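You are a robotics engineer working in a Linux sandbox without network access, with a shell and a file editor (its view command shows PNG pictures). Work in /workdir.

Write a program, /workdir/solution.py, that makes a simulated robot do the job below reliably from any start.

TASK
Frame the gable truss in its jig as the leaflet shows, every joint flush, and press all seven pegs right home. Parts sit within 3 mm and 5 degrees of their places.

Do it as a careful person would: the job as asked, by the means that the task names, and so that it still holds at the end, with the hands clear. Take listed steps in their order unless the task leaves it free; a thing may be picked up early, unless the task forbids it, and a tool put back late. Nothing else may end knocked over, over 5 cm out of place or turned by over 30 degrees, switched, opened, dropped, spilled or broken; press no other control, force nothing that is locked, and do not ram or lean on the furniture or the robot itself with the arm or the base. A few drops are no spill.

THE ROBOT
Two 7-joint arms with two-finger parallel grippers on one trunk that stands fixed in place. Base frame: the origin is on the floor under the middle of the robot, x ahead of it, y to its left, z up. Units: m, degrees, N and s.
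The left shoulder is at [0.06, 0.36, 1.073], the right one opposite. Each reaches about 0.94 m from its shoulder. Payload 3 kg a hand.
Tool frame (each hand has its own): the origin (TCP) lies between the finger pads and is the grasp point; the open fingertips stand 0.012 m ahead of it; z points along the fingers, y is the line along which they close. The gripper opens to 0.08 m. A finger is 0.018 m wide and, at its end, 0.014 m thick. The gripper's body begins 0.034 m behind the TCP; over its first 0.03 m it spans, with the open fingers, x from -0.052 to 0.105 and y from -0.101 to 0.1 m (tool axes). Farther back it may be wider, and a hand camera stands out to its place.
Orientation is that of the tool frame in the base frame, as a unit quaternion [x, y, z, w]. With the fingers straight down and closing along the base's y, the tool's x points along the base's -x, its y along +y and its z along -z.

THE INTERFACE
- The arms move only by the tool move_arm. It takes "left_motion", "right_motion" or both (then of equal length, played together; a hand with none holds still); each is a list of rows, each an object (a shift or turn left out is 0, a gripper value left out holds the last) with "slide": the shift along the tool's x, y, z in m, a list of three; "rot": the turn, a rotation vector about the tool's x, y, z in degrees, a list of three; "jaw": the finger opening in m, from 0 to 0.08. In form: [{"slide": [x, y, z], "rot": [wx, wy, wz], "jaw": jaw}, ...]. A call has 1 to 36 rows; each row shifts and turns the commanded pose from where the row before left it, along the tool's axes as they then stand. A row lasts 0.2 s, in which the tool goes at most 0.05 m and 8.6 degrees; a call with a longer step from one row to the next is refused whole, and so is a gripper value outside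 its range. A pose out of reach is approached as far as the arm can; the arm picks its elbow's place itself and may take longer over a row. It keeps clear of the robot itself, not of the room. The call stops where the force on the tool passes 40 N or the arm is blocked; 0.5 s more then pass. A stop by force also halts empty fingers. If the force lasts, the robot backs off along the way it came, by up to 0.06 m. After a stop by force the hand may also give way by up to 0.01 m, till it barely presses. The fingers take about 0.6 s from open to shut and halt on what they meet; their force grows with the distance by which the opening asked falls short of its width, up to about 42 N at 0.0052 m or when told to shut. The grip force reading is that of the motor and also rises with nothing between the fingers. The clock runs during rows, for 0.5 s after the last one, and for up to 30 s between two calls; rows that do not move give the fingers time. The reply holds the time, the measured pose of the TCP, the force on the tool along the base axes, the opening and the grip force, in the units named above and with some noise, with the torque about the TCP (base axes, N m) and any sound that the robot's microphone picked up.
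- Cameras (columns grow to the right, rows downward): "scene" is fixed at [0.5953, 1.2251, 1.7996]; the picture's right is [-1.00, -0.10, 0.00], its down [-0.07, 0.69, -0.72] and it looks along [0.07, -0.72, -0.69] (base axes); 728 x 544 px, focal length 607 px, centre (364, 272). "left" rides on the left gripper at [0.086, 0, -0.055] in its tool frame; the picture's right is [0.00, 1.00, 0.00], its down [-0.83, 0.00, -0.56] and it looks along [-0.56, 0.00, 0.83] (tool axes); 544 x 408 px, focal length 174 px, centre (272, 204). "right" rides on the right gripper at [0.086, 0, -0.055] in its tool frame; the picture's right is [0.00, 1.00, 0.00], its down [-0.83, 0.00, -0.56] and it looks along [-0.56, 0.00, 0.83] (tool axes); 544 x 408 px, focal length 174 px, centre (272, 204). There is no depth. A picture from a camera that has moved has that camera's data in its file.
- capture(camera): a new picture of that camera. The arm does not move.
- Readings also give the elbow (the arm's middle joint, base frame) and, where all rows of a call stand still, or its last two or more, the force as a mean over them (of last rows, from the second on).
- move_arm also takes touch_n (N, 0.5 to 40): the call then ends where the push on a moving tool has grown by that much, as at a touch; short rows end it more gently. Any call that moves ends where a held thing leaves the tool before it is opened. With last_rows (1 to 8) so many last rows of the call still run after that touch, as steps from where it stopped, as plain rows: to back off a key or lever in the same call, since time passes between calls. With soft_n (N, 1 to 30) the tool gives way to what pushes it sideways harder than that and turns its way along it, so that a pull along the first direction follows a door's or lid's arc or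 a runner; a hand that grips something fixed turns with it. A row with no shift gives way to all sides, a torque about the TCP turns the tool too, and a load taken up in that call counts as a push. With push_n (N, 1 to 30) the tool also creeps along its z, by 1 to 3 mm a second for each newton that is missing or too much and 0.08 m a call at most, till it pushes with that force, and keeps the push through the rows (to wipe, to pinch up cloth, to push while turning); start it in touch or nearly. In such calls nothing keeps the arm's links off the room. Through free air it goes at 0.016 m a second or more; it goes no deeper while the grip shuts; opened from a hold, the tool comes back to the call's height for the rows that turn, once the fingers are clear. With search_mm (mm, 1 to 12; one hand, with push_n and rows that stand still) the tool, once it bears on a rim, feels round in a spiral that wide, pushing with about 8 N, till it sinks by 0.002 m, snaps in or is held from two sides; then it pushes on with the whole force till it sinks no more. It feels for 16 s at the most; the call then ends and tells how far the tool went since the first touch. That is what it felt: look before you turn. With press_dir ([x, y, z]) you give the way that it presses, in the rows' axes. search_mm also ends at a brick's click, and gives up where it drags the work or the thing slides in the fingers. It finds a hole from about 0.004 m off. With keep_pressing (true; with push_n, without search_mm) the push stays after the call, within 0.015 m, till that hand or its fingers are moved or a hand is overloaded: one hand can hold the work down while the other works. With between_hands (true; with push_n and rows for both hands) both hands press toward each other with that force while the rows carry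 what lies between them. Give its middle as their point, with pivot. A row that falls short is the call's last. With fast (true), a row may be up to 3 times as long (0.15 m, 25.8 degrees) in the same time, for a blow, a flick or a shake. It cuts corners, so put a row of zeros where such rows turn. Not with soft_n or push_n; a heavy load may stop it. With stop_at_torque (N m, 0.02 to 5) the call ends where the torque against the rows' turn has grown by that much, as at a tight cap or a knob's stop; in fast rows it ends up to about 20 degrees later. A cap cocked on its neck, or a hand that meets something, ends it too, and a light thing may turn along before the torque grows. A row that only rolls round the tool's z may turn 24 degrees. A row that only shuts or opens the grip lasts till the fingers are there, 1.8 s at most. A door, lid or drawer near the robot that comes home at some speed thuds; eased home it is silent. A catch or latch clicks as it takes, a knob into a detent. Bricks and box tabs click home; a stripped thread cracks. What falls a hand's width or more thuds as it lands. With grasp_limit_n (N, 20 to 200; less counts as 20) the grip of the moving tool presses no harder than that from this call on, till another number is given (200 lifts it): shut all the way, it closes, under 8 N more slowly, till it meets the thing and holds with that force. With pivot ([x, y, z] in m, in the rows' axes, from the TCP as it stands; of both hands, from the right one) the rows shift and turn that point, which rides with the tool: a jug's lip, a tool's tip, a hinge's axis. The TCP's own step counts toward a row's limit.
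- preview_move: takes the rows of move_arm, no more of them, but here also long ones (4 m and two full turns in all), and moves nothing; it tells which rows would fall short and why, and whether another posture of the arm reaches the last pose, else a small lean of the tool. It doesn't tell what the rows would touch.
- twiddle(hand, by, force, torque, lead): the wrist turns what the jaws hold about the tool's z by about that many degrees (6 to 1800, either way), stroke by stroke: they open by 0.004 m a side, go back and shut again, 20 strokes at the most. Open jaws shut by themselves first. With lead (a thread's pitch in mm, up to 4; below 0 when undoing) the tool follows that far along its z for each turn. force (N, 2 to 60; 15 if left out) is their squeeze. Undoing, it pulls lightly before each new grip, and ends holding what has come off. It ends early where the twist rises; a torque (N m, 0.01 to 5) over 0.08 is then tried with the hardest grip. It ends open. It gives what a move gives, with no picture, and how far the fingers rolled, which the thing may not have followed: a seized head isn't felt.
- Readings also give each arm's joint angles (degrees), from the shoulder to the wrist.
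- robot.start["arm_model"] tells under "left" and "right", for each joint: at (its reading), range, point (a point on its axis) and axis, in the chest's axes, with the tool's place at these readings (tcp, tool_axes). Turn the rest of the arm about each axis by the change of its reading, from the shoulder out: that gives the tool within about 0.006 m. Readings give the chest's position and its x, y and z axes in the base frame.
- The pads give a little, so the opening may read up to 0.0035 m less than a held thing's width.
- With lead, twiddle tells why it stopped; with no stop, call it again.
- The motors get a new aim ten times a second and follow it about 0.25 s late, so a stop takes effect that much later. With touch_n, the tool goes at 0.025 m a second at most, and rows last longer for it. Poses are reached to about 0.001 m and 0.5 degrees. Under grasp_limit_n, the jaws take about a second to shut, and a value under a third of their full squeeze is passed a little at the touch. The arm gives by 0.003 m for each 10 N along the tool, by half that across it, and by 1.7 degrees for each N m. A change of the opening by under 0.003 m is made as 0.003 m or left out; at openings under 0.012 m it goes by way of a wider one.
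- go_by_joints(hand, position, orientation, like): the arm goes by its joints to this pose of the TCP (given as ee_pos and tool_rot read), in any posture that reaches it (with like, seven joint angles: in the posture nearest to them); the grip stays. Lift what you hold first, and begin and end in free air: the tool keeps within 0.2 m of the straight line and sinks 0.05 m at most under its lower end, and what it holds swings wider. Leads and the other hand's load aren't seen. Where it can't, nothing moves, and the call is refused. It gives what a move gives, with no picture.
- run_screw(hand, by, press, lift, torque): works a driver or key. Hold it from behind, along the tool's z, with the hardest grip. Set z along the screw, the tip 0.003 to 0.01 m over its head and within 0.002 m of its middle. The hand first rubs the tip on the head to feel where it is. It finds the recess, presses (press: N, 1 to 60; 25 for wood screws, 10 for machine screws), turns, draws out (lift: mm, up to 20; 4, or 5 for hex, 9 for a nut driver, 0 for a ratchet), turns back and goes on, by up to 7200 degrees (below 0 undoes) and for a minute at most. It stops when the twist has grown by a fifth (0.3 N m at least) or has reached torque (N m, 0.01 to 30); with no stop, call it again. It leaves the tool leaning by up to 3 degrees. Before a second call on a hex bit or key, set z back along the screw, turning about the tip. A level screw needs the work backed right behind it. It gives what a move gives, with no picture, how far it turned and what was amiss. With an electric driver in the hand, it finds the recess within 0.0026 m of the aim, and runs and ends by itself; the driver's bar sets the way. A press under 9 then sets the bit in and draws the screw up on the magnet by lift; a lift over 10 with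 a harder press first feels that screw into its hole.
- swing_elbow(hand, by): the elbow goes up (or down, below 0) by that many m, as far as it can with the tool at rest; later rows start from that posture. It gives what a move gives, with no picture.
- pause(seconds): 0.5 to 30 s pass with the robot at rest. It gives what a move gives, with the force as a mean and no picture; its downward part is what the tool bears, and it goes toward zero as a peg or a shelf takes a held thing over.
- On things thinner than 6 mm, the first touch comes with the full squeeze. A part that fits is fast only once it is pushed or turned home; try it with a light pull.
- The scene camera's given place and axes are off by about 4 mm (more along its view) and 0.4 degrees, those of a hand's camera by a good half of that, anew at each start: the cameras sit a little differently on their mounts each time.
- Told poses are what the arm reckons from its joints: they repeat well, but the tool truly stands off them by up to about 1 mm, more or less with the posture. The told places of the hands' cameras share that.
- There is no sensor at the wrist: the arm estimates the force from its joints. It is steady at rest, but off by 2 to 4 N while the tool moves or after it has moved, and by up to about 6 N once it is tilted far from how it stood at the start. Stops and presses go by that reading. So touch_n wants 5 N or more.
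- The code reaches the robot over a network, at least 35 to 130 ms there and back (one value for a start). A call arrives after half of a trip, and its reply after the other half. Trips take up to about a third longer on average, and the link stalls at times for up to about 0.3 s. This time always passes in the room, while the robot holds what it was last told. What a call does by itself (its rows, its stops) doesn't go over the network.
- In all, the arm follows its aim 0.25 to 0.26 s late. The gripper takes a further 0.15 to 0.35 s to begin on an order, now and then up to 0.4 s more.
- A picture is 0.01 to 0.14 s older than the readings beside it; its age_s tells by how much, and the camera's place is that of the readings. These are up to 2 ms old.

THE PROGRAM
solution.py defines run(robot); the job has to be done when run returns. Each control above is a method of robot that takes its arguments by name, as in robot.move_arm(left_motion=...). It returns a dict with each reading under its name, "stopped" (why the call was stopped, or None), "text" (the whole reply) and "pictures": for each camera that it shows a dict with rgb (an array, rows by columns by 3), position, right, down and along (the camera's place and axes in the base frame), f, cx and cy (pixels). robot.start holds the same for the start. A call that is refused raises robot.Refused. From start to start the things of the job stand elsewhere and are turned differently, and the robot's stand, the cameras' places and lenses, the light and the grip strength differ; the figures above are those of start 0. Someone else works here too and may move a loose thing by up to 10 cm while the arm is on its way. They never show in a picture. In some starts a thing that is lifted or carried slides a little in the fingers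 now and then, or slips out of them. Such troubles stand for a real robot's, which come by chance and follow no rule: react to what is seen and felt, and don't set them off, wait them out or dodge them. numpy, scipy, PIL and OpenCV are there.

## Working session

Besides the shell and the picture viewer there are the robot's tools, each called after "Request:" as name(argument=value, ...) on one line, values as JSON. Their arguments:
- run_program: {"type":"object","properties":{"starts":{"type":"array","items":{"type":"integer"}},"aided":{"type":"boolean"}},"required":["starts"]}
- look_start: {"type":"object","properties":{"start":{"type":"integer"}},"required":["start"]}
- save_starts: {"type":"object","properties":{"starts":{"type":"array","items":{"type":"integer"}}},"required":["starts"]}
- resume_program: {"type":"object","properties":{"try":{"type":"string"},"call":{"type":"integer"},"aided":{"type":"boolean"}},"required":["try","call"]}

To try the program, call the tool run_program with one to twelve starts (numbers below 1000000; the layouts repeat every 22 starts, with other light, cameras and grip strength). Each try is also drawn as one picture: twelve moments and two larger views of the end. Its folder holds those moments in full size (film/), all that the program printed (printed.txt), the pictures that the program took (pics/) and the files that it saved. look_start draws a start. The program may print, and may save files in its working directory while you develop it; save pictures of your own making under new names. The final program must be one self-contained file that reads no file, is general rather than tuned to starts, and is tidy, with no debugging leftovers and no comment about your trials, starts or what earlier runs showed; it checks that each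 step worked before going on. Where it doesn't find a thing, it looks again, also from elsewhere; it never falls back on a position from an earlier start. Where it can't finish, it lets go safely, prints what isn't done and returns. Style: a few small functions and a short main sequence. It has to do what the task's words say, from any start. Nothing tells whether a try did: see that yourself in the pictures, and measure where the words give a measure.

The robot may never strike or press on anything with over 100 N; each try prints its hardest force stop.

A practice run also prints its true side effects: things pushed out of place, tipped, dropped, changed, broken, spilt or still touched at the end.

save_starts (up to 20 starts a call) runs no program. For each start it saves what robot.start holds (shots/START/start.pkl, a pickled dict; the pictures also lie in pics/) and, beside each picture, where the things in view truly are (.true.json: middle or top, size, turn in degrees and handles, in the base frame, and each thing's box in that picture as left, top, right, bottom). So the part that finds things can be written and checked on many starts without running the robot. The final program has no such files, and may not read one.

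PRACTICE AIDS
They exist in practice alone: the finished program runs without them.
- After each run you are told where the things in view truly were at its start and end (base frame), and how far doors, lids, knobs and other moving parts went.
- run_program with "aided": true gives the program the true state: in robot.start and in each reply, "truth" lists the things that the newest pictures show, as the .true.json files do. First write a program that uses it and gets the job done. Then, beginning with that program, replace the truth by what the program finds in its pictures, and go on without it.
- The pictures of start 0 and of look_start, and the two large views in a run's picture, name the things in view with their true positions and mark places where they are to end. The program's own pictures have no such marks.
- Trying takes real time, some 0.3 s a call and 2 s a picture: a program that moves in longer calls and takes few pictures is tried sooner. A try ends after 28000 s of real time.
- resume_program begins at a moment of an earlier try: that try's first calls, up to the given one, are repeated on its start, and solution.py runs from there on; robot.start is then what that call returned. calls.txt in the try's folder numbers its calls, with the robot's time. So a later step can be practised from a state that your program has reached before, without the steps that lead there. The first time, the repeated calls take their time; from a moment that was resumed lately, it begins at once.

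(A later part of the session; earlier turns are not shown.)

```bash
cd /workdir/dev; cat src/a_geom.py src/b_vision.py
```

```text
"""Frame the gable truss in its jig and peg it.

All poses are 4 x 4 matrices in the jig's frame: the origin lies on the board under the tie beam's
middle, x points to the apex, y to the left. Each timber is drawn where it belongs in the truss, so
its pose is the identity once it is in its place. Drawings are in mm, everything else in m.
"""
import itertools

import cv2
import numpy as np
from numpy.linalg import inv, norm
from scipy.optimize import least_squares
from scipy.spatial.transform import Rotation

X, Y, Z = np.eye(3)
HOME = np.eye(4)
BOARD_HEIGHT = 0.752        # rough height of the jig's board over the floor
BENCH = -0.012              # the bench top, from the board's top
BENCH_FRONT = -0.21         # the bench's front edge lies at least this far before the tie beam
THICK = 0.038               # every timber's thickness
PEG_LENGTH, PEG_RADIUS = 0.055, 0.006
EDGE, HOLE, LINE, RIM = range(4)    # marks: a timber's outline, a hole, a drawn line, a peg's outline


class Trouble(Exception):
    """A step did not work."""


# ---------------------------------------------------------------- geometry

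def frame(xyz=(0, 0, 0), turn=(0, 0, 0)):
    pose = np.eye(4)
    pose[:3, :3] = Rotation.from_rotvec(turn, degrees=True).as_matrix()
    pose[:3, 3] = xyz
    return pose


def turn_of(pose):
    return Rotation.from_matrix(pose[:3, :3]).as_rotvec(degrees=True)


def apply(pose, points):
    return np.asarray(points) @ pose[:3, :3].T + pose[:3, 3]


def raised(pose, by):
    return frame(by * Z) @ pose


def unit(v):
    return v / (norm(v, axis=-1, keepdims=True) + 1e-12)


def bearing(v):
    return np.degrees(np.arctan2(v[1], v[0]))


def lattice(*axes):
    return np.array(list(itertools.product(*axes)), float)


def stroke(a, b, kind, out=Z, rounding=0.0, step=2.5):
    """Marks along a straight line, a row each: place, tangent, outward side, rounding, kind."""
    a, b = np.array(a, float), np.array(b, float)
    count = max(1, round(norm(b - a) / step))
    return [[*(a + (i + 0.5) / count * (b - a) - rounding * out), *unit(b - a), *out, rounding, kind]
            for i in range(count)]


def circle(centre, radius, kind):
    spokes = [np.array([np.cos(a), np.sin(a), 0]) for a in np.radians(range(0, 360, 15))]
    return [[*(centre + radius * s), *np.cross(Z, s), *-s, 0, kind] for s in spokes]


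def mirrored(points):
    return [(p[0], -p[1], *p[2:]) for p in points[::-1]]


class Shape:
    """Flat layers of polygons, with the marks by which a camera can place them."""

    def __init__(self, layers, depth, marks):
        corners = np.vstack([polygon for layer in layers for polygon in layer])
        self.depth = depth
        self.low, self.high = np.r_[corners.min(0) - 2, 0], np.r_[corners.max(0) + 2, depth * len(layers)]
        self.cells = np.zeros((len(layers) + 2, *np.int32((self.high - self.low)[:2] * 2 + 1)), np.uint8)
        for cells, layer in zip(self.cells[1:], layers):
            for polygon in layer:
                cv2.fillPoly(cells, [np.int32((polygon - self.low[:2])[:, ::-1] * 32)], 1, shift=4)
        self.table = np.array(marks)

    def holds(self, points):
        """Which of these points (own frame) lie in the wood."""
        index = (points * 1000 - self.low)[..., [2, 0, 1]] * [1 / self.depth, 2, 2] + [1, 0.5, 0.5]
        index = np.int32(np.clip(index, 0, np.array(self.cells.shape) - 1))
        return self.cells[index[..., 0], index[..., 1], index[..., 2]] > 0

    def crosses(self, eye, points, beyond=np.inf):
        """Which rays from the eye (own frame) meet the wood, up to `beyond` times the way to the points."""
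        rays = points - eye
        ends = np.sort((np.array([self.low, self.high])[:, None] / 1000 - eye) / (rays + 1e-12), axis=0)
        enter, leave = np.maximum(ends[0].max(1), 0), np.minimum(ends[1].min(1), beyond)
        met = leave > enter
        steps = np.linspace(enter[met] + 1e-4, leave[met] - 1e-4, 40)
        met[met] = self.holds(eye + steps[..., None] * rays[met]).any(0)
        return met

    def marks(self, eye):
        """The marks that show from the eye (own frame): places, tangents, outward sides, kinds."""
        points, tangents, kinds = self.table[:, :3] / 1000, self.table[:, 3:6], self.table[:, 10]
        out = unit(np.cross(points - eye, tangents))
        out *= np.where((out * self.table[:, 6:9]).sum(1, keepdims=True) < 0, -1, 1)
        points = points + self.table[:, 9:10] / 1000 * out
        shown = ~self.crosses(eye, points + 0.0013 * out, np.where(kinds == EDGE, np.inf, 0.98))
        return points[shown], tangents[shown], out[shown], kinds[shown]


class Timber(Shape):
    """A half-lapped member. `hold` is where it balances in a grip, `shifts` are other grips along it."""

    def __init__(self, name, lower, upper, holes, hold, axis, width, shifts, letter=None):
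        layers = [[np.array(p, float) for p in layer] for layer in (lower, upper)]
        marks = [m for level, layer in enumerate(layers) for p in layer for m in self.edges(p, 19 * level)]
        for x, y, z in holes:
            marks += circle(np.array([x, y, min(z, 37)]), 6.3, HOLE)
        self.axis = np.r_[axis, 0.0]
        if letter is not None:
            stem, across = np.r_[hold[:2], 38] + letter * self.axis, 5.5 * np.cross(Z, self.axis)
            marks += stroke(stem - across, stem + across, LINE, step=0.6)
        super().__init__(layers, 19, marks)
        self.name, self.width, self.shifts = name, width / 1000, np.array(shifts) / 1000
        self.centre = frame(np.array(hold) / 1000, bearing(axis) * Z)
        self.outline = [apply(inv(self.centre), np.c_[p, 0 * p[:, 0]] / 1000)[:, :2] for p in sum(layers, [])]
        self.peg_holes = [np.array(hole) / 1000 for hole in holes if hole[2] == 38]

    @staticmethod
    def edges(polygon, z):
        if cv2.contourArea(np.float32(polygon), True) < 0:
            polygon = polygon[::-1]
        marks, corners = [], np.c_[polygon, np.full(len(polygon), z)]
        for before, a, b in zip(np.roll(corners, 1, 0), corners, np.roll(corners, -1, 0)):
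            out, up = np.cross(unit(b - a), Z), 19 * Z
            marks += stroke(a, b, EDGE, out - Z) + stroke(a + up, b + up, EDGE, out + Z, 1.6 if z else 0)
            marks += stroke(a, a + up, EDGE, out + np.cross(unit(a - before), Z))
        return marks


class Jig(Shape):
    """The board's drawn outline and the six blocks that hold the tie beam."""
    centre = frame((0.08, 0, 0))
    outline = [np.array([(-0.174, -0.37), (0.174, -0.37), (0.174, 0.37), (-0.174, 0.37)])]

    def __init__(self):
        lines = [[(19, 0), (19, 335), (-19, 335), (-19, 0)], [(-69, 0), (-47, 28.5), (221, 28.5), (243, 0)],
                 [(218.75, 0), (-28.75, 330), (-69, 330), (-69, 320.3), (171.25, 0)],
                 [(68, 9), (28, 9), (116.7, 127.3), (136.7, 100.6), (68, 9)]]
        blocks = [[(x0, y0), (x1, y0), (x1, y1), (x0, y1)]
                  for x0, x1, y0, y1 in ((20, 41, 104, 156), (-44, -20, 100, 162), (-19, 19, 338, 362))]
        marks = [m for line in lines + [mirrored(line) for line in lines] for a, b in zip(line, line[1:])
                 for m in stroke((*a, 0), (*b, 0), LINE, step=3)]
        super().__init__([[np.array(b) for b in blocks + [mirrored(b) for b in blocks]]], 11, marks)


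def both_sides(name, lower, upper, holes, hold, axis, width, shifts, letters):
    left = Timber("left " + name, lower, upper, holes, hold, axis, width, shifts, letters[0])
    right = Timber("right " + name, [mirrored(p) for p in lower], [mirrored(p) for p in upper],
                   mirrored(holes), *mirrored([axis, hold]), width, shifts, letters[1])
    return [left, right]


def draw_timbers():
    """The six timbers in the leaflet's order."""
    inner, end = [(-19, 29.5), (19, 29.5), (19, 201.3), (-19, 252)], [(-19, 318.7), (19, 268), (19, 335), (-19, 335)]
    tie = Timber("tie beam", [[(-19, -335), (19, -335), (19, 335), (-19, 335)]],
                 [inner, end, mirrored(inner), mirrored(end)], [(0, 0, 19), (0, 260, 19), (0, -260, 19)],
                 hold=(0, 0, 16), axis=(0, 1), width=38, shifts=(-160, -100, -40, 40, 100, 160))
    side = [(148.6, 28.5), (83.9, 28.5), (68.5, 8), (26, 8), (41.4, 28.5), (-47, 28.5)]
    post = Timber("king post", [[(-69, 0), (-47, -28.5), (-20, -28.5), (-20, 28.5), (-47, 28.5)],
                                [(20, -28.5), (221, -28.5), (243, 0), (221, 28.5), (20, 28.5)]],
                  [[(170, 0)] + side + [(-69, 0)] + mirrored(side),
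                   [(220, 0), (198.6, -28.5), (221, -28.5), (243, 0), (221, 28.5), (198.6, 28.5)]],
                  [(0, 0, 38), (184.1, 14.5, 19), (184.1, -14.5, 19)],
                  hold=(96, 0, 28), axis=(1, 0), width=57, shifts=(-130, -96, -66, 15, 30, 114))
    struts = both_sides("strut", [[(43.4, 29.5), (83.4, 29.5), (136.7, 100.6), (116.7, 127.3)]],
                        [[(28, 9), (68, 9), (115.6, 72.5), (95.6, 99.2)]], [(118.1, 102.5, 19)],
                        hold=(90, 65, 28), axis=(0.6, 0.8), width=32, shifts=(-15,), letters=(-17.9, -25.1))
    rafters = both_sides("rafter", [[(149.1, 29.5), (196.6, 29.5), (20, 265), (20, 201.7), (95.6, 100.8),
                                     (116.7, 129), (138, 100.6), (116.9, 72.5)],
                                    [(-20, 255), (-20, 318.3), (-28.75, 330), (-69, 330), (-69, 320.3)]],
                         [[(170.9, 0.5), (218.4, 0.5), (-28.75, 330), (-69, 330), (-69, 320.3)]],
                         [(184.1, 14.5, 38), (118.1, 102.5, 38), (0, 260, 38)],
                         hold=(72, 164, 28), axis=(0.6, -0.8), width=38, shifts=range(-180, 181, 15),
                         letters=(-25.2, -26.0))
    return [tie, post] + struts + rafters


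JIG = Jig()
TIMBERS = draw_timbers()
# ---------------------------------------------------------------- seeing

CAMERA = frame((0.0856, 0, -0.0545), -34.2 * Y) @ frame(turn=90 * Z)    # a hand camera in its tool's frame


class View:
    """A picture and its camera's pose; `jaw` tells where the fingers hide a hand camera's view."""

    def __init__(self, picture, base=HOME, mount=HOME, jaw=None):
        self.rgb = picture["rgb"].astype(np.float32)
        self.focal, self.middle = picture["f"], np.array([picture["cx"], picture["cy"]]) - 0.5
        axes = np.transpose([picture["right"], picture["down"], picture["along"]])
        self.told = frame(picture["position"], turn_of(axes))
        self.pose = base @ self.told @ mount
        self.free = np.zeros(self.rgb.shape[:2], np.uint8)
        self.free[4:-4, 4:-4] = 1
        if jaw is not None:
            self.hide_gripper(jaw / 2)

    def hide_gripper(self, half):
        tip = lattice((-0.011, 0.011), (half - 0.002, half + 0.017), (-0.013, 0.014))
        stem = np.r_[lattice((-0.012, 0.012), (half, half + 0.019), [-0.008]),
                     lattice((-0.014, 0.014), (half + 0.003, half + 0.031), (-0.024, -0.04))]
        for corners, side in itertools.product((tip, stem), (1, -1)):
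            pixels = self.project(apply(self.pose @ inv(CAMERA), corners * [1, side, 1]))
            cv2.fillConvexPoly(self.free, cv2.convexHull(np.int32(pixels.round())), 0)
        self.free[int(self.middle[1] + 0.77 * self.focal):] = 0

    def project(self, points):
        seen = apply(inv(self.pose), points)
        return self.middle + self.focal * seen[..., :2] / np.maximum(seen[..., 2:], 1e-4)


def sample(image, pixels):
    where = np.clip(pixels, -9, 9999).astype(np.float32).reshape(len(pixels), -1, 2)
    return cv2.remap(image, where, None, cv2.INTER_LINEAR).reshape(pixels.shape[:-1] + image.shape[2:])


def tones(rgb):
    """Warmth, greenness and lightness, as logarithms so that exposure changes the first two little."""
    r, g, b = np.moveaxis(np.log(rgb + 8), -1, 0)
    return r - b, g - r, (r + g) / 2


def materials(rgb):
    """Which pixels look like timber, like the bench, and like pale wood."""
    warm, green, light = tones(rgb)
    timber, bench = warm > np.interp(light, (4.7, 5.5), (0.68, 0.38)), green > 0.09
    return timber, bench, (warm > 0.07) & (light > 4.7) & ~timber & ~bench


def timber_tint(rgb):
    timber, bench, pale = materials(rgb)
    return 1.0 * timber - bench - pale


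def pale_tint(rgb):
    timber, bench, pale = materials(rgb)
    return 1.0 * pale - bench - timber


def visible_marks(view, shape, pose, others):
    """The shape's marks that lie in the picture and clear of the other things."""
    eye = view.pose[:3, 3]
    points, tangents, out, kinds = shape.marks(apply(inv(pose), eye))
    keep = sample(view.free, view.project(apply(pose, points))) > 0
    for (other, where), aside in itertools.product(others, (-0.002, 0.003)):
        beside = apply(inv(where) @ pose, (points + aside * out)[keep])
        keep[keep] = ~other.crosses(apply(inv(where), eye), beside, np.where(kinds[keep] == EDGE, np.inf, 1))
    return points[keep], tangents[keep], out[keep], kinds[keep]


def read_profiles(colours, kinds):
    """Where each mark shows in its colour profile (pixels from the middle), and whether it does."""
    warm, _, light = tones(colours)
    strength = np.choose(np.int32(kinds)[:, None], [
        (warm[:, 2:-8] - warm[:, 8:-2]) / 0.16,
        (light[:, 3:-7] - light[:, 7:-3]) / 0.15,
        (np.minimum(light[:, :-10], light[:, 10:]) - light[:, 5:-5]) / 0.07,
        norm(np.log(colours[:, 3:-7] + 8) - np.log(colours[:, 7:-3] + 8), axis=2) / 0.18])
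    middle = (strength.shape[1] - 1) / 2
    best = (strength * (1 - 0.4 * np.linspace(-1, 1, strength.shape[1]) ** 2)).argmax(1)
    rows = np.arange(len(best))
    near = colours[rows[:, None], best[:, None] + np.arange(11)]
    slope = np.maximum((np.diff(near[:, 1:10], axis=1) * (near[:, 9:10] - near[:, 1:2])).sum(2), 0) ** 2 + 1e-9
    grey = near[..., :2].sum(2)
    dip = np.linspace(grey[:, 0], grey[:, -1], 11).T - grey
    dip = np.maximum(dip - 0.3 * dip.max(1, keepdims=True), 0) + 1e-9
    fine = np.where(kinds == LINE, dip @ np.arange(-5, 6) / dip.sum(1), slope @ np.arange(-3.5, 4) / slope.sum(1))
    return (best + fine - middle) / 2, strength[rows, best] > 1


def match(view, shape, pose, reach, others):
    """Seek each visible mark within `reach` pixels: places, pixels found, normals, found or not, kinds."""
    points, tangents, out, kinds = visible_marks(view, shape, pose, others)
    if not len(points):
        return points, np.zeros((0, 2)), np.zeros((0, 2)), np.zeros(0, bool), kinds
    pixels, ahead, outside = (view.project(apply(pose, points + 1e-4 * d)) for d in (0, tangents, out))
    along = unit(ahead - pixels)
    normals = along[:, ::-1] * [1, -1]
    normals *= np.where((normals * (outside - pixels)).sum(1, keepdims=True) < 0, -1, 1)
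    across = np.arange(-reach - 2.5, reach + 2.6, 0.5)[:, None] * normals[:, None]
    colours = np.mean([sample(view.rgb, (pixels + k * along)[:, None] + across) for k in (-1, 0, 1)], axis=0)
    offsets, found = read_profiles(colours, kinds)
    return points, pixels + offsets[:, None] * normals, normals, found, kinds


def fit(shape, guess, views, slack, reach, others=()):
    """Pull a shape onto its marks in the views. Returns its pose and the share of marks that agree.

    `slack` is how far the guess may be off: along, across and up in mm, then roll, pitch and yaw in degrees.
    """
    def posed(change):
        return guess @ shape.centre @ frame(change[:3] / 1000, change[3:]) @ inv(shape.centre)

    def misses(change):
        return np.concatenate([((view.project(apply(posed(change), points)) - pixels) * normals).sum(1)
                               for view, (points, pixels, normals, _, _) in zip(views, matches)])

    change, stiffness = np.zeros(6), np.array(slack, float) ** -2
    for span in [s for s in (24, 16, 11, 7, 5, 3, 2, 2) if s <= reach]:
        matches = [match(view, shape, posed(change), span, others) for view in views]
        found, kinds = (np.concatenate([m[i] for m in matches]) for i in (3, 4))
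        miss, step = misses(change), np.zeros(6)
        slopes = np.stack([(misses(change + e / 100) - miss) * 100 for e in np.eye(6)], axis=1)
        for scale in np.geomspace(span, max(span / 8, 0.4), 6):
            weighed = slopes.T * found / (1 + ((miss + slopes @ step) / scale) ** 2)
            step = -np.linalg.solve(weighed @ slopes + np.diag(stiffness), weighed @ miss + stiffness * change)
        change += step
    agree = found & (abs(misses(change)) < 1.3)
    shares = [agree[group].mean() for group in (kinds == EDGE, kinds != EDGE) if group.sum() >= 12]
    return posed(change), min(shares, default=0.0)


class Plan:
    """A map from above of where the views show a tint at all of the given heights."""

    def __init__(self, views, tint, heights, low, high, cell):
        self.low, self.cell = np.array(low), cell
        x, y = np.meshgrid(*(np.arange(a, b, cell) for a, b in zip(low, high)), indexing="ij")
        total, weights = np.zeros(x.shape), np.full(x.shape, 1.0)
        for view in views:
            tinted = np.float32(tint(cv2.GaussianBlur(view.rgb, (0, 0), 0.7)) * view.free)
            levels = [np.dstack([x, y, np.full(x.shape, z)]) for z in heights]
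            vote = np.min([sample(tinted, view.project(level)) for level in levels], axis=0)
            weight = (view.focal / norm(levels[0] - view.pose[:3, 3], axis=2) / 100) ** 2
            total += weight * vote
            weights += weight * abs(vote)
        self.votes = np.float32(total / weights)

    def stencil(self, outline, yaw):
        half = int(max(norm(p, axis=1).max() for p in outline) / self.cell) + 6
        inside = np.zeros((2 * half + 1,) * 2, np.uint8)
        for polygon in outline:
            cells = polygon @ frame(turn=yaw * Z)[:2, :2].T / self.cell + half
            cv2.fillPoly(inside, [np.int32(cells[:, ::-1] * 16)], 1, shift=4)
        ring = cv2.dilate(inside, cv2.getStructuringElement(cv2.MORPH_ELLIPSE, (9, 9))) - inside
        return np.float32(inside / inside.sum() - ring / ring.sum()) / 2

    def candidates(self, outline, yaws, count):
        """The places where an outline fits best, as (x, y, yaw)."""
        peaks = []
        for yaw in yaws:
            score = cv2.filter2D(self.votes, -1, self.stencil(outline, yaw), borderType=cv2.BORDER_CONSTANT)
            tops = np.argwhere((score == cv2.dilate(score, np.ones((7, 7)))) & (score > 0.2))
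            peaks += [(score[i, j], *(self.low + self.cell * np.array([i, j])), yaw) for i, j in tops]
        chosen = []
        for _, x, y, yaw in sorted(peaks, reverse=True):
            if len(chosen) < count and all(np.hypot(x - a, y - b) > 0.025 or 20 < (yaw - c) % 360 < 340
                                           for a, b, c in chosen):
                chosen.append((x, y, yaw))
        return chosen


def find_jig(views):
    """The jig's pose in the views' frame, or None."""
    plan = Plan(views, pale_tint, [BOARD_HEIGHT], (0.2, -0.9), (1.3, 1.2), 0.005)
    fits = [fit(JIG, frame((x, y, BOARD_HEIGHT), yaw * Z) @ inv(JIG.centre), [view], (15, 15, 5, 0.3, 0.3, 3), 7)
            for x, y, yaw in plan.candidates(JIG.outline, range(-30, 31, 2), 3) for view in views]
    pose, share = max(fits, key=lambda f: f[1], default=(None, 0))
    return pose if share > 0.55 else None


def find_timber(timber, views, others, floor=BENCH):
    """Search the whole bench for a timber lying at this height. Returns its pose and the share that agrees."""
    plan = Plan(views, timber_tint, [floor + THICK / 2], (-0.35, -0.95), (0.6, 0.95), 0.004)
    best = (None, 0.0)
    for x, y, yaw in plan.candidates(timber.outline, range(0, 360, 4), 12):
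        middle = np.array([x, y, floor + timber.centre[2, 3]])
        if any(other.holds(apply(inv(pose), middle - 0.012 * Z)) for other, pose in others):
            continue
        guess = frame(middle, yaw * Z) @ inv(timber.centre)
        best = max(best, fit(timber, guess, views, (15, 10, 1, 0.3, 0.3, 5), 7, others), key=lambda f: f[1])
    return best
```

```bash
cd /workdir/dev; cat src/c_arm.py; cat src/z_main.py dbg.py build.sh ed.py
```

```text
# ---------------------------------------------------------------- the arms

OPEN = 0.08
SAFE_HEIGHT = 0.095         # an empty hand passes over everything at this height of its TCP


def pointing_down(xyz, yaw, lean=0.0):
    """A tool pose whose camera looks toward `yaw`; a lean above 0 lowers the camera."""
    return frame(xyz, yaw * Z) @ frame(turn=(180 - lean) * Y)


def hand_points(jaw):
    """Points on the fingers, the palm and the camera, with a little margin, in the tool's frame."""
    sides = np.outer((1, -1), jaw / 2 + np.array([0, 0.008, 0.015])).ravel()
    return np.vstack([lattice((-0.01, 0, 0.01), sides, (0.013, 0, -0.012)),
                      lattice((-0.025, 0.025), np.linspace(-0.1, 0.1, 21), [-0.031]),
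                      lattice([0.105], np.linspace(-0.024, 0.024, 7), [-0.037])])


class Arm:
    def __init__(self, robot, side):
        self.robot, self.side, self.reading = robot, side, robot.start
        model = robot.start["arm_model"][side]
        self.shoulder = np.add(robot.start["chest position"], model["point"][0])
        upward = -np.sign(np.dot(model["axis"][6], np.array(model["tool_axes"])[2]))
        self.roll_range = np.sort(upward * np.array(model["range"][6]))
        self.base = self.mount = HOME       # the robot's base in the jig's frame; the camera's mounting error
        self.shift = self.twist = HOME      # from the told tool pose to the one that the last picture showed
        self.aim = self.told()              # the commanded pose, from which the next rows go on
        self.jaw = OPEN

    def told(self):
        return frame(self.reading[self.side + "_ee_pos"],
                     Rotation.from_quat(self.reading[self.side + "_tool_rot"]).as_rotvec(degrees=True))

    @property
    def tool(self):
        return self.shift @ self.base @ self.told() @ self.twist

    @property
    def width(self):
        return self.reading[self.side + "_width"]

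    def heading(self, point):
        return bearing(np.asarray(point)[:2] - apply(self.base, self.shoulder)[:2])

    def posture(self, tool):
        """How far the wrist is from the shoulder, and the last joint's roll, for a tool pose."""
        axis = tool[:3, 2]
        flange = tool[:3, 3] - 0.207 * axis - apply(self.base, self.shoulder)
        outward = unit(flange - axis * (flange @ axis))
        roll = np.degrees(np.arctan2(-outward @ tool[:3, 1], -outward @ tool[:3, 0]))
        middle = self.roll_range.mean()
        return norm(flange - 0.088 * outward), middle + (roll - middle + 180) % 360 - 180

    def strain(self, tool):
        """0 for an easy pose, more near the arm's limits, infinite beyond them."""
        stretch, roll = self.posture(tool)
        spare = min(roll - self.roll_range[0], self.roll_range[1] - roll)
        if not 0.34 < stretch < 0.714 or spare < 12:
            return np.inf
        return max(0, (stretch - 0.69) / 0.012) ** 2 + max(0, (30 - spare) / 12) ** 2

    def send(self, rows, **options):
        """Play rows. Returns why they were stopped, or None."""
        for first in range(0, len(rows), 36):
            self.reading = self.robot.move_arm(**{self.side + "_motion": rows[first:first + 36]}, **options)
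            if self.reading["stopped"]:
                break
        if self.reading["stopped"] or "push_n" in options:
            self.aim = self.told()
        return self.reading["stopped"]

    def move(self, tool, jaw=None, step=0.045, **options):
        """Go straight to a tool pose, turning the way that the last joint allows."""
        start, self.aim = self.aim, inv(self.shift @ self.base) @ tool @ inv(self.twist)
        yaws = [self.posture(pose)[1] + self.heading(pose[:3, 3]) for pose in (self.base @ start, tool)]
        spin, way = (yaws[1] - yaws[0]) * Z, self.aim[:3, 3] - start[:3, 3]
        tilt = turn_of(inv(frame(turn=spin) @ start) @ self.aim)
        count = int(1.5 * max(norm(way) / step, (norm(spin) + norm(tilt)) / 8)) + 1
        poses = [frame(start[:3, 3] + t * way, t * spin) @ frame(turn=turn_of(start)) @ frame(turn=t * tilt)
                 for t in (u * u * (3 - 2 * u) for u in np.linspace(0, 1, count + 1))]
        steps = [inv(a) @ b for a, b in zip(poses, poses[1:])]
        rows = [{"slide": s[:3, 3].tolist(), "rot": turn_of(s).tolist()} for s in steps] + [{}]
        if jaw is not None and jaw != self.jaw:
            rows[0]["jaw"] = self.jaw = float(jaw)
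            rows += [{}] * (6 - len(rows))
        return self.send(rows, **options)

    def set_jaw(self, jaw):
        self.jaw = float(jaw)
        self.send([{"jaw": self.jaw}, {}])

    def travel(self, tool, jaw=None, height=SAFE_HEIGHT, step=0.045):
        """Rise, cross on the robot's side of the leaflet, and come down. Returns why it was stopped, or None."""
        here = self.tool
        start, end = (raised(pose, max(0, height - pose[2, 3])) for pose in (here, tool))
        route = [start, end]
        if abs(start[1, 3] - end[1, 3]) > 0.1:
            route[1:1] = [frame(min(0, 0.1 - p[0, 3]) * X) @ p for p in route if abs(p[1, 3]) > 0.25]
        for pose in route:
            if min(norm((pose - other)[:3, 3]) for other in (self.tool, tool)) > 0.004:
                if self.move(pose, jaw if pose is end else None, step):
                    return self.reading["stopped"]
        return self.move(tool, jaw, step)

    def press(self, force, **options):
        """Bear straight down with this force until the tool sinks no more."""
        down = (-Z @ self.tool[:3, :3]).tolist()
        for _ in range(4):
            before = self.tool[2, 3]
            self.send([{}] * 6, push_n=force, press_dir=down, **options)
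            if options or before - self.tool[2, 3] < 0.001:
                break

    def park(self):
        spot = self.shoulder + (0.42, 0.5 * self.shoulder[1], -0.08)
        tool = self.base @ pointing_down(spot, bearing(spot - self.shoulder))
        if norm((tool - self.tool)[:3, 3]) > 0.02:
            self.travel(tool, OPEN)

    def capture(self):
        picture = self.robot.capture(camera=self.side)["pictures"][self.side]
        return View(picture, self.base, self.mount, self.width)

    def trust(self, view):
        """Take the tool's pose from a view that has been set right on the jig's lines."""
        seen, told = view.pose @ inv(CAMERA @ self.mount), self.base @ self.told()
        self.shift, self.twist = frame(seen[:3, 3] - told[:3, 3]), frame(turn=turn_of(inv(told) @ seen))

    def viewpoint(self, point, height, roll=0.0, lean=0.0):
        """A pose at this height from which the camera sees the point: over it, or as near as the arm gets."""
        yaw = self.heading(point)
        outward = frame(turn=yaw * Z)[:3, 0]
        poses = [pointing_down(np.r_[point[:2], height] + d * outward, yaw + roll, lean)
                 for d in sorted(np.arange(-0.9, 0.4, 0.02), key=abs)]
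        return min(poses, key=self.strain)

    def calibrate(self):
        """Find the camera's mounting error and the jig's exact place from views of its lines."""
        def errors(v):
            base, mount = frame(v[:3] / 1000, v[3:6]) @ self.base, frame(v[6:9] / 1000, v[9:])
            gaps = [inv(true) @ base @ told @ mount for told, true in pairs]
            return np.r_[np.ravel([(g[:3, 3] * 3000, turn_of(g) * 12) for g in gaps]),
                         v * [0.02, 0.02, 0.1, 3, 3, 0.3, 0.4, 0.4, 0.4, 3, 3, 3]]

        pairs, views = [], []
        spot = (0.04, np.clip(apply(self.base, self.shoulder)[1], -0.2, 0.2) * 0.8)
        for height, roll, lean in ((0.2, 0, -10), (0.11, 80, 0), (0.11, 0, 0), (0.11, -80, 0)):
            self.travel(self.viewpoint(spot, height, roll, lean), OPEN)
            views.append(self.capture())
            jig, share = fit(JIG, HOME, views[-1:], (15, 15, 8, 1, 1, 2), 11)
            if share > 0.5:
                pairs.append((views[-1].told, inv(jig) @ views[-1].pose))
                self.base = frame(-jig[:3, 3]) @ self.base
        if len(pairs) < 2:
            raise Trouble("the %s camera does not find the jig's lines" % self.side)
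        best = least_squares(errors, np.zeros(12), loss="soft_l1").x
        self.base, self.mount = frame(best[:3] / 1000, best[3:6]) @ self.base, frame(best[6:9] / 1000, best[9:])
        for view in views:
            view.pose = self.base @ view.told @ self.mount
        self.trust(views[-1])
        return views
def run(robot):
    bench = Bench(robot)
    try:
        measure_bench(bench)
        for timber in TIMBERS:
            place_timber(bench, timber)
    except Trouble as trouble:
        print("Not done:", trouble)
    for arm in bench.arms:
        arm.park()
import pickle as _pk, sys as _sys, time as _time
np.set_printoptions(precision=1, suppress=True, linewidth=200)
_LOG=open('log.txt','w'); _N=[0]; _FITS=[]; _VIEWS={}
def _log(*a): print(*a,file=_LOG,flush=True)
def _ps(T,C=HOME): return '%s %s'%((T@C)[:3,3]*1000,np.array2string(turn_of(T),precision=2))
class _Robot:
    def __init__(s,r): s.r=r; s.start=r.start; s.Refused=r.Refused
    def __getattr__(s,n):
        def call(**k):
            out=getattr(s.r,n)(**k); _N[0]+=1
            if n=='capture': out['pictures'][k['camera']]['id']=_N[0]
            if 'truth' in out: _Robot.truth=out['truth']
            return out
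        return call
_vi=View.__init__
def _vinit(s,picture,base=HOME,mount=HOME,jaw=None):
    _vi(s,picture,base,mount,jaw); s.id=picture.get('id',-len(_VIEWS)-1); _VIEWS[s.id]=({k:v for k,v in picture.items() if k!='rgb'},jaw)
View.__init__=_vinit
_fit=fit
def fit(shape,guess,views,slack,reach,others=()):
    p,sh=_fit(shape,guess,views,slack,reach,others); who=_sys._getframe(1).f_code.co_name
    nm=lambda s:getattr(s,'name',type(s).__name__)
    if not who.startswith(('<','find')):
        _FITS.append((nm(shape),guess,[(v.id,v.pose) for v in views],slack,reach,[(nm(o),q) for o,q in others],p))
        d=inv(guess@shape.centre)@p@shape.centre
        if who!='look' or sh<.6: _log('   fit#%d'%(len(_FITS)-1),who,nm(shape),[v.id for v in views],'%.2f'%sh,'d',_ps(d),'' if shape is JIG else 'at %s %s'%(((p@shape.centre)-shape.centre)[:3,3]*1000,np.array2string(turn_of(p),precision=2)))
    return p,sh
_send=Arm.send
_KEYS=('time','left_','right_','chest','left joints','right joints')
def _asend(s,rows,**o):
    r=_send(s,rows,**o); e=(s.told()-s.aim)[:3,3]*1000
    extra=[l for l in s.reading['text'].split('\n') if not l.startswith(_KEYS)]
    _log(_N[0],s.side[0],_sys._getframe(2).f_code.co_name,s.tool[:3,3]*1000,'w%.1f'%(s.width*1000),'F',s.reading[s.side+'_wrist_force'],{k:v for k,v in o.items() if k!='press_dir'} or '',('LAG %s %s'%(e,s.reading[s.side+'_joint angles'])) if norm(e)>2.5 else '',r or '',[x for x in extra if not (r and r in x)] or '')
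    return r
Arm.send=_asend
def _trace(name,show):
    f=globals().get(name)
    if f is None: return
    def g(*a,**k):
        out=f(*a,**k); _log('>>',name,show(a,out)); return out
    globals()[name]=g
_trace('find_timber',lambda a,o:(a[0].name,[v.id for v in a[1]],round(float(o[1]),2),o[0] is not None and _ps(o[0],a[0].centre)))
_trace('plan_carry',lambda a,o:(a[1].name,o[0].side,_ps(inv(a[1].centre)@o[1]),_ps(o[2]),o[3]))
_trace('place_timber',lambda a,o:(a[1].name,np.array(offset(a[1],a[0].poses[a[1]]))*1000))
_bi=Bench.__init__
def _binit(s,r): _bi(s,r); Bench.me=s
Bench.__init__=_binit
_run=run
def run(robot):
    t=_time.time()
    try: _run(_Robot(robot))
    finally:
        _pk.dump((_FITS,_VIEWS,[(a.base,a.mount) for a in Bench.me.arms]),open('fits.pkl','wb')); print('real s',int(_time.time()-t))
#!/bin/bash
# build.sh [dev file ...]: joins src/*.py into sol.py; solution.py = sol.py + dev files
cd /workdir/dev; python3 - "$@" <<'P'
import glob,sys
s='\n\n'.join(open(f).read() for f in sorted(glob.glob('src/*.py')))
open('sol.py','w').write(s)
open('../solution.py','w').write(s+''.join('\n\n'+open(f).read() for f in sys.argv[1:]))
P
def sub(f,*pairs):
    f='/workdir/dev/'+f; s=open(f).read()
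    for a,b in zip(pairs[::2],pairs[1::2]):
        assert s.count(a)==1,(s.count(a),a)
        s=s.replace(a,b)
    open(f,'w').write(s)
def between(f,a,b,new):
    f='/workdir/dev/'+f; s=open(f).read(); i=s.index(a); j=s.index(b,i+1) if b else len(s)
    open(f,'w').write(s[:i]+new+s[j:])
```

```bash
cd /workdir/dev; cat src/d_frame.py
```

```text
# ---------------------------------------------------------------- the bench

class Bench:
    """The two arms, and where the timbers are known to lie."""

    def __init__(self, robot):
        self.robot = robot
        self.arms = [Arm(robot, "left"), Arm(robot, "right")]
        self.poses = {}

    def others(self, but=None):
        return [(timber, pose) for timber, pose in self.poses.items() if timber is not but]

    def use(self, arm):
        for other in self.arms:
            if other is not arm:
                other.park()
        return arm

    def look(self, arm):
        """A hand camera's view, set right on whatever it shows of the jig's lines."""
        view = arm.capture()
        jig, share = fit(JIG, HOME, [view], (1, 1, 1, 0.15, 0.15, 0.15), 3, self.others())
        if share > 0.5:
            view.pose = inv(jig) @ view.pose
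        arm.trust(view)
        return view

    def overview(self):
        view = View(self.robot.capture(camera="scene")["pictures"]["scene"], self.arms[0].base)
        jig, share = fit(JIG, HOME, [view], (15, 15, 8, 0.5, 0.5, 0.5), 7, self.others())
        if share > 0.4:
            view.pose = inv(jig) @ view.pose
        return view

    def survey(self, spots, height=0.2):
        views = []
        for spot in spots:
            arm = self.use(min(self.arms, key=lambda a: abs(apply(a.base, a.shoulder)[1] - spot[1])))
            arm.travel(arm.viewpoint(spot, height, lean=-10), OPEN)
            views.append(self.look(arm))
        return views

    def clashes(self, points, things):
        """Whether any of the points lies in the bench, the jig or one of the things."""
        return ((points[:, 2] < floor_under(points)).any()
                or any(shape.holds(apply(inv(pose), points)).any() for shape, pose in things + [(JIG, HOME)]))


def floor_under(points):
    return np.where((abs(points[..., :2] - JIG.centre[:2, 3]) < JIG.outline[0][2]).all(-1), 0, BENCH)


def measure_bench(bench):
    """Find the jig, calibrate both hand cameras on it, and find the timbers."""
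    pictures = bench.robot.start["pictures"]
    jig = find_jig([View(p, jaw=None if name == "scene" else OPEN) for name, p in pictures.items()])
    if jig is None:
        for arm in bench.arms:
            arm.park()
        jig = find_jig([bench.overview()] + [arm.capture() for arm in bench.arms])
    if jig is None:
        raise Trouble("the jig is not in sight")
    views = []
    for arm in bench.arms:
        arm.base = inv(frame(jig[:3, 3], bearing(jig[:3, 0]) * Z))
    for arm, side in zip(bench.arms[::-1], (-1, 1)):
        views += bench.survey([(0, 0.5 * side)])
        views += bench.use(arm).calibrate()[:1]
    views.append(bench.overview())
    for timber in sorted(TIMBERS, key=lambda t: -t.cells.sum()):
        pose, share = find_timber(timber, views, bench.others())
        if share > 0.45:
            bench.poses[timber] = pose


# ---------------------------------------------------------------- framing

CARRY_HEIGHT = 0.066        # a carried timber's underside passes over the truss and the pegs


def grips(timber, leeway):
    """Ways to hold a timber within `leeway` of its balance, as (cost, tool pose in the timber's frame)."""
    high = THICK - 0.01 - timber.centre[2, 3]
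    spots = [(0, 0, 0)] + [(shift, 0, high) for shift in timber.shifts if 0 < abs(shift) <= leeway]
    return [(5 * (spot[0] / leeway) ** 2 + abs(lean) / 10, timber.centre @ pointing_down(spot, flip, lean))
            for spot in spots for flip in (0, 180) for lean in range(-24, 31, 6)]


def finger_room(bench, timber, pose, grip):
    """How much wider than the timber the fingers can open there; 0 if the hand does not fit."""
    things = bench.others(timber) + [(timber, pose)]
    return next((gap for gap in (0.016, 0.006)
                 if not bench.clashes(apply(pose @ grip, hand_points(timber.width + gap)), things)), 0)


def lies_free(bench, timber, pose, margin):
    """Whether the timber would lie on one level there, on the bench and clear of the others."""
    points = apply(pose, timber.table[::3, :3] / 1000 * [1, 1, 0])
    around = np.vstack([points + d for d in lattice((-margin, margin), (-margin, margin), [0.005, 0.025])])
    return (np.ptp(floor_under(points)) == 0 and points[:, 0].min() > BENCH_FRONT
            and not bench.clashes(around, bench.others(timber)))


def resting_places(bench, timber):
    """Free places on and round the board where a timber can wait for another grip."""
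    spots = [((0.17, y, 0), yaw) for y in (-0.28, -0.2, 0.2, 0.28) for yaw in range(0, 360, 30)]
    spots += [((-0.14, y, BENCH), yaw) for y in (-0.3, -0.2, 0, 0.2) for yaw in (90, -90)]
    spots += [((0.08, y, BENCH), yaw) for y in (-0.42, 0.42) for yaw in (0, 180)]
    poses = [raised(frame(spot, yaw * Z), timber.centre[2, 3]) @ inv(timber.centre) for spot, yaw in spots]
    return [pose for pose in poses if lies_free(bench, timber, pose, 0.01)]


def sliding_places(bench, timber):
    """Places nearer the robot to which a timber can be slid in a straight line."""
    start = bench.poses[timber]
    for yaw in range(90, 271, 15):
        way = [frame(frame(turn=yaw * Z)[:3, 0] * d) @ start for d in np.arange(0.02, 0.15, 0.02)]
        yield from list(itertools.takewhile(lambda pose: lies_free(bench, timber, pose, 0.005), way))[1::2]


def plan_carry(bench, timber):
    """The next move toward the timber's place: (arm, grip, where it ends, whether it is lifted).

    Works back from the place: one carry, a carry by way of a resting place, or a slide before either.
    """
    def effort(arm, pose, grip):
        strain = max(arm.strain(pose @ grip), arm.strain(raised(pose @ grip, 0.07)))
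        return strain if strain < np.inf and finger_room(bench, timber, pose, grip) else np.inf

    def best_from(pose):
        best = (np.inf, None)
        for cost, move in moves:
            if cost < best[0]:
                best = min(best, (cost + effort(move[0], pose, move[1]), move), key=lambda m: m[0])
        return best

    moves = []
    for places, lifted in ((None, True), (resting_places, True), (sliding_places, False)):
        goals = [(4 + 2 * best_from(p)[0], p) for p in places(bench, timber)] if places else [(0, HOME)]
        goals = sorted((g for g in goals if g[0] < np.inf), key=lambda g: g[0])
        for arm, (cost, grip) in itertools.product(bench.arms, grips(timber, 0.045 if lifted else 0.2)):
            ends = ((cost + onward + effort(arm, goal, grip), goal) for onward, goal in goals)
            for total, goal in itertools.islice((end for end in ends if end[0] < np.inf), 3):
                moves.append((total + abs(arm.posture(goal @ grip)[1]) / 300, (arm, grip, goal, lifted)))
        moves.sort(key=lambda m: m[0])
        cost, move = best_from(bench.poses[timber])
        if cost < 6:
            break
    if move is None:
        raise Trouble("no hand can take the %s where it lies" % timber.name)
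    return move


def offset(timber, pose, goal=HOME):
    """How far a timber's worst point is from the goal: sideways, and in height."""
    points = timber.table[:, :3] / 1000
    gaps = apply(pose, points) - apply(goal, points)
    return norm(gaps[:, :2], axis=1).max(), abs(gaps[:, 2]).max()


def seek_timber(bench, timber):
    """Look for a timber near where it was last seen, then over the whole bench."""
    last = bench.poses.pop(timber, None)
    rounds = [[(0, y) for y in (-0.5, -0.2, 0.2, 0.5)], [(0.15, y) for y in (0.6, 0.35, 0, -0.35, -0.6)]]
    if last is not None:
        spot = (last @ timber.centre)[:2, 3]
        rounds.insert(0, [spot - (0.05, 0.06), spot - (0.05, -0.06)])
    for spots in rounds:
        views = bench.survey(spots)
        pose, share = max((find_timber(timber, views, bench.others(), floor) for floor in (BENCH, 0)),
                          key=lambda f: f[1])
        if share > 0.6:
            bench.poses[timber] = pose
            return
    raise Trouble("the %s is not in sight" % timber.name)


def sight(bench, arm, timber, slack, reach):
    """Update a timber's pose from a new picture. Returns whether it was there."""
    pose, share = fit(timber, bench.poses[timber], [bench.look(arm)], slack, reach, bench.others(timber))
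    if share > 0.55:
        bench.poses[timber] = pose
    return share > 0.55


def grasp_timber(bench, arm, timber, grip):
    """Close the fingers on the timber. Returns whether they hold it as planned."""
    gap = finger_room(bench, timber, bench.poses[timber], grip)
    bench.use(arm).travel(raised(bench.poses[timber] @ grip, 0.06), timber.width + gap)
    if not sight(bench, arm, timber, (8, 8, 2, 1, 1, 3), 11):
        return False
    tool = bench.poses[timber] @ grip
    arm.move(raised(tool, THICK + 0.017 - timber.centre[2, 3]))
    if not arm.move(tool, step=0.005, touch_n=10) and sight(bench, arm, timber, (3, 3, 1, 0.5, 0.5, 1), 7):
        arm.set_jaw(0)
        if abs(arm.width - timber.width) < 0.005:
            return True
        arm.set_jaw(timber.width + gap)
    return False


def slide_timber(bench, arm, timber, grip, goal):
    way = (goal - bench.poses[timber]) @ timber.centre
    arm.move(frame(way[:3, 3] * [1, 1, 0]) @ arm.tool, step=0.012)
    bench.poses[timber] = arm.tool @ inv(grip)
    return True


def lower_timber(bench, arm, timber, grip, goal):
    """Carry the held timber over its goal and ease it down, measuring it in the fingers on the way."""
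    def regrip():
        bench.poses[timber] = arm.tool @ inv(grip)
        held = abs(arm.width - timber.width) < 0.005 and sight(bench, arm, timber, (6, 1, 4, 0.7, 4, 1), 16)
        return inv(bench.poses[timber]) @ arm.tool if held else None

    arm.move(raised(arm.tool, 0.02), step=0.01)
    arm.travel(raised(goal @ grip, 0.052), height=CARRY_HEIGHT + grip[2, 3], step=0.03)
    for attempt in range(7):
        for height in (0.043, 0.023)[attempt > 0:]:
            grip = regrip()
            if grip is None:
                return False
            arm.move(raised(goal @ grip, max(height, min(0.043, (arm.tool - goal @ grip)[2, 3]))), step=0.005)
        if not arm.move(raised(goal @ grip, 0.023), step=0.005, touch_n=8):
            grip = regrip()
            if grip is None:
                return False
            arm.move(raised(goal @ grip, 0.022))
            arm.move(raised(goal @ grip, 0.002), step=0.004, touch_n=8)
        if (arm.tool - goal @ grip)[2, 3] < 0.006:
            arm.press(25)
            return True
        arm.move(raised(arm.tool, 0.005))
    return False


def place_timber(bench, timber):
    for _ in range(8):
        if timber not in bench.poses:
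            seek_timber(bench, timber)
        arm, grip, goal, lifted = plan_carry(bench, timber)
        bring = lower_timber if lifted else slide_timber
        down = grasp_timber(bench, arm, timber, grip) and bring(bench, arm, timber, grip, goal)
        arm.set_jaw(max(arm.jaw, timber.width + 0.006))
        arm.move(raised(arm.tool, 0.08), step=0.02)
        if not (down and sight(bench, arm, timber, (3, 3, 3, 1, 1, 1), 5)):
            seek_timber(bench, timber)
        elif max(offset(timber, bench.poses[timber])) < 0.002:
            return
    raise Trouble("the %s would not go into its place" % timber.name)
```

```bash
cd /workdir; grep -n "stopped" runs/008_start19/log.txt | cut -c1-900; sed -n 38,50p runs/008_start19/calls.txt | cut -c1-300; cat dev/tools.py dev/base.py; cat dev/t6.py
```

```text
48:43 l lower_timber [ 0.4  2.1 15.2] w38.0 F [-0.4, -0.7, -4.2] {'push_n': 25}  stopped in row 3 (left hand): the force on the tool passed its limit at 92 N (the readings are from after the stop); the commanded pose is now the measured one ['stops so far: 1, the hardest at 92 N']
118:113 l lower_timber [97.9 -0.2 15.6] w56.9 F [-0.5, -0.4, -3.4] {'touch_n': 8}  stopped in row 7 (left hand): the force on the tool changed by as much as was asked; the commanded pose now lies on the row's line, as far along as the tool got ['stops so far: 1, the hardest at 92 N']
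135:126 l grasp_timber [-163.4  494.7    1.2] w32.0 F [-2.2, -0.6, -0.6]   stopped in row 1 (left hand): the force on the tool passed its limit at 40 N (the readings are from after the stop); the commanded pose is now the measured one ['stops so far: 2, the hardest at 92 N']
38 69.1 s move_arm
39 71.1 s move_arm
40 71.2 s capture
41 72.2 s move_arm
42 74.5 s move_arm
43 75.6 s move_arm
44 77.4 s move_arm
45 79.4 s move_arm
46 81.5 s move_arm
47 81.6 s capture
48 82.6 s move_arm
49 87.8 s move_arm
50 90.3 s move_arm
import numpy as np, cv2, pickle, json, glob
from scipy.spatial.transform import Rotation as Rot
def proj(p,X):
    d=np.asarray(X)-p['position']; z=d@p['along']
    return np.stack([p['cx']+p['f']*(d@p['right'])/z-0.5,p['cy']+p['f']*(d@p['down'])/z-0.5],-1),z
def ortho(p,z,c,size,res,yaw=0):
    # picture: up = +x(local), left = +y(local); size=(sx,sy)
    h,w=int(size[0]/res),int(size[1]/res)
    a=(h/2-np.arange(h)-.5)*res; b=(w/2-np.arange(w)-.5)*res
    A,B=np.meshgrid(a,b,indexing='ij'); t=np.radians(yaw)
    X=np.stack([c[0]+A*np.cos(t)-B*np.sin(t),c[1]+A*np.sin(t)+B*np.cos(t),A*0+z],-1)
    uv,zz=proj(p,X); uv[zz<0]=-10
    return cv2.remap(np.ascontiguousarray(p['rgb'][:,:,::-1]),uv[...,0].astype('f'),uv[...,1].astype('f'),cv2.INTER_CUBIC)
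def start(s): return pickle.load(open(f'/workdir/shots/{s}/start.pkl','rb'))
def shots(run):
    out=[]
    for f in sorted(glob.glob(f'/workdir/runs/{run}/shot*.pkl')):
        r=pickle.load(open(f,'rb')); h=f.split('_')[-1][:-4]; p=dict(r['pictures'][h]); p['hand']=h; p['r']=r
        out.append(p)
    return out
def grid(ims,n):
    H=max(i.shape[0] for i in ims); W=max(i.shape[1] for i in ims)
    ims=[cv2.copyMakeBorder(i,0,H-i.shape[0],0,W-i.shape[1],0) for i in ims]
    while len(ims)%n: ims.append(ims[0]*0)
    return np.vstack([np.hstack(ims[i:i+n]) for i in range(0,len(ims),n)])
def gn(res,x,scale,nprior=0,it=4,eps=1e-3):
    x=np.array(x,float)
    r=res(x); J=np.stack([(res(x+eps*e)-r)/eps for e in np.eye(len(x))],1); d=np.zeros(len(x))
    for _ in range(it):
        w=1/(1+((r+J@d)/scale)**2)
        if nprior: w[-nprior:]=1
        d=-np.linalg.solve(J.T@(J*w[:,None])+1e-6*np.eye(len(x)),J.T@(w*r))
    return x+d,r+J@d
import numpy as np, pickle
from scipy.spatial.transform import Rotation as Rot
class Bot:
    def __init__(s, robot):
        s.r=robot; s.last=robot.start; s.n=0
    def pose(s,h):
        return np.array(s.last[h+'_ee_pos']), Rot.from_quat(s.last[h+'_tool_rot'])
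    def rows(s,h,p,R,step=0.04,ang=8):
        p0,R0=s.pose(h)
        rv=(R0.inv()*R).as_rotvec(degrees=True)
        n=int(max(1,np.ceil(np.linalg.norm(p-p0)/step),np.ceil(np.linalg.norm(rv)/ang)))
        rows=[]
        for i in range(n):
            Ri=R0*Rot.from_rotvec(rv*i/n,degrees=True)
            rows.append(dict(slide=Ri.inv().apply((p-p0)/n).tolist(),rot=(rv/n).tolist()))
        return rows
    def go(s,h,p,R,**kw):
        rows=s.rows(h,np.array(p,float),R)
        while rows:
            s.last=s.r.move_arm(**{h+'_motion':rows[:36]},**kw); rows=rows[36:]
            if s.last['stopped']: print('stopped',s.last['stopped']); break
        q,Q=s.pose(h); print(h,'err',np.round((q-p)*1000,1),np.round((Q*R.inv()).as_rotvec(degrees=True),2),s.last[h+'_joint angles'],list(s.last.get('pictures',{})))
        return s.last
    def shot(s,c):
        r=s.r.capture(camera=c); s.last={**s.last,**r}
        pickle.dump(s.last,open(f'shot{s.n:03d}_{c}.pkl','wb')); s.n+=1
        return r
def down(yaw,tilt=0):
    # yaw 0: tool x along -x ; tilt>0: fingers lean toward +x(yaw 0)
    return Rot.from_euler('z',yaw,degrees=True)*Rot.from_euler('y',180-tilt,degrees=True)
CAM=np.array([0.086,0,-0.055])
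def campose(c,yaw,tilt):
    R=down(yaw,tilt); return np.array(c)-R.apply(CAM),R
def lookpose(t,az,a,dist):
    R=down(az,a-34); al=R.apply([-0.56,0,0.83]); al/=np.linalg.norm(al)
    c=np.array(t)-al*dist
    return c-R.apply(CAM),R
def wrist(h,p,R):
    S=np.array([0.06,0.36 if h=='left' else -0.36,1.073]); z=R.apply([0,0,1]); d=p-0.207*z-S
    e=d-z*(d@z); e/=np.linalg.norm(e)
    return np.linalg.norm(d-0.088*e)
from tools import start
from sol import *
import json,time
np.set_printoptions(precision=0,suppress=True,linewidth=150)
L=json.load(open('jigs.json'))
def truth(s):
    th={}
    for k in (s,s+22):
      if k<40:
        for c in ['scene','left','right']:
            for t in json.load(open(f'../shots/{k}/pics/000_{c}.true.json'))['things']: th.setdefault(t['name'],t)
    return th
def true_pose(t,d):
    o=np.vstack(t.outline); mid=(o.min(0)+o.max(0))/2
    flip={'tie beam':180,'left strut':180}.get(t.name,0)
    return frame(d['centre'],(d['yaw']+flip)*Z)@frame([-mid[0],-mid[1],t.centre[2,3]-.019])@inv(t.centre)
def mk(s):
    r=type('R',(),{'start':start(s)}); b=Bench(r); J=frame([*L[str(s)][:2],.752]); th=truth(s)
    for a in b.arms: a.base=inv(J)
    for t in TIMBERS: b.poses[t]=inv(J)@true_pose(t,th[t.name])
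    return b,J,th
if __name__=='__main__':
  for s in range(22):
    b,J,th=mk(s); out=[]; t0=time.time()
    for t in TIMBERS:
        try:
          for k in range(3):
            arm,grip,goal,lifted=plan_carry(b,t); g=inv(t.centre)@grip
            out.append('%s%+d/%+d%s%s'%(arm.side[0],round(g[0,3]*1000),round(-np.degrees(np.arcsin(g[2,0]))),'S'*(not lifted),'>'*(goal is not HOME))); b.poses[t]=goal
            if goal is HOME: break
        except Trouble: out.append('FAIL'); b.poses[t]=HOME
    print(s,' '.join(out),round(time.time()-t0,1))
```

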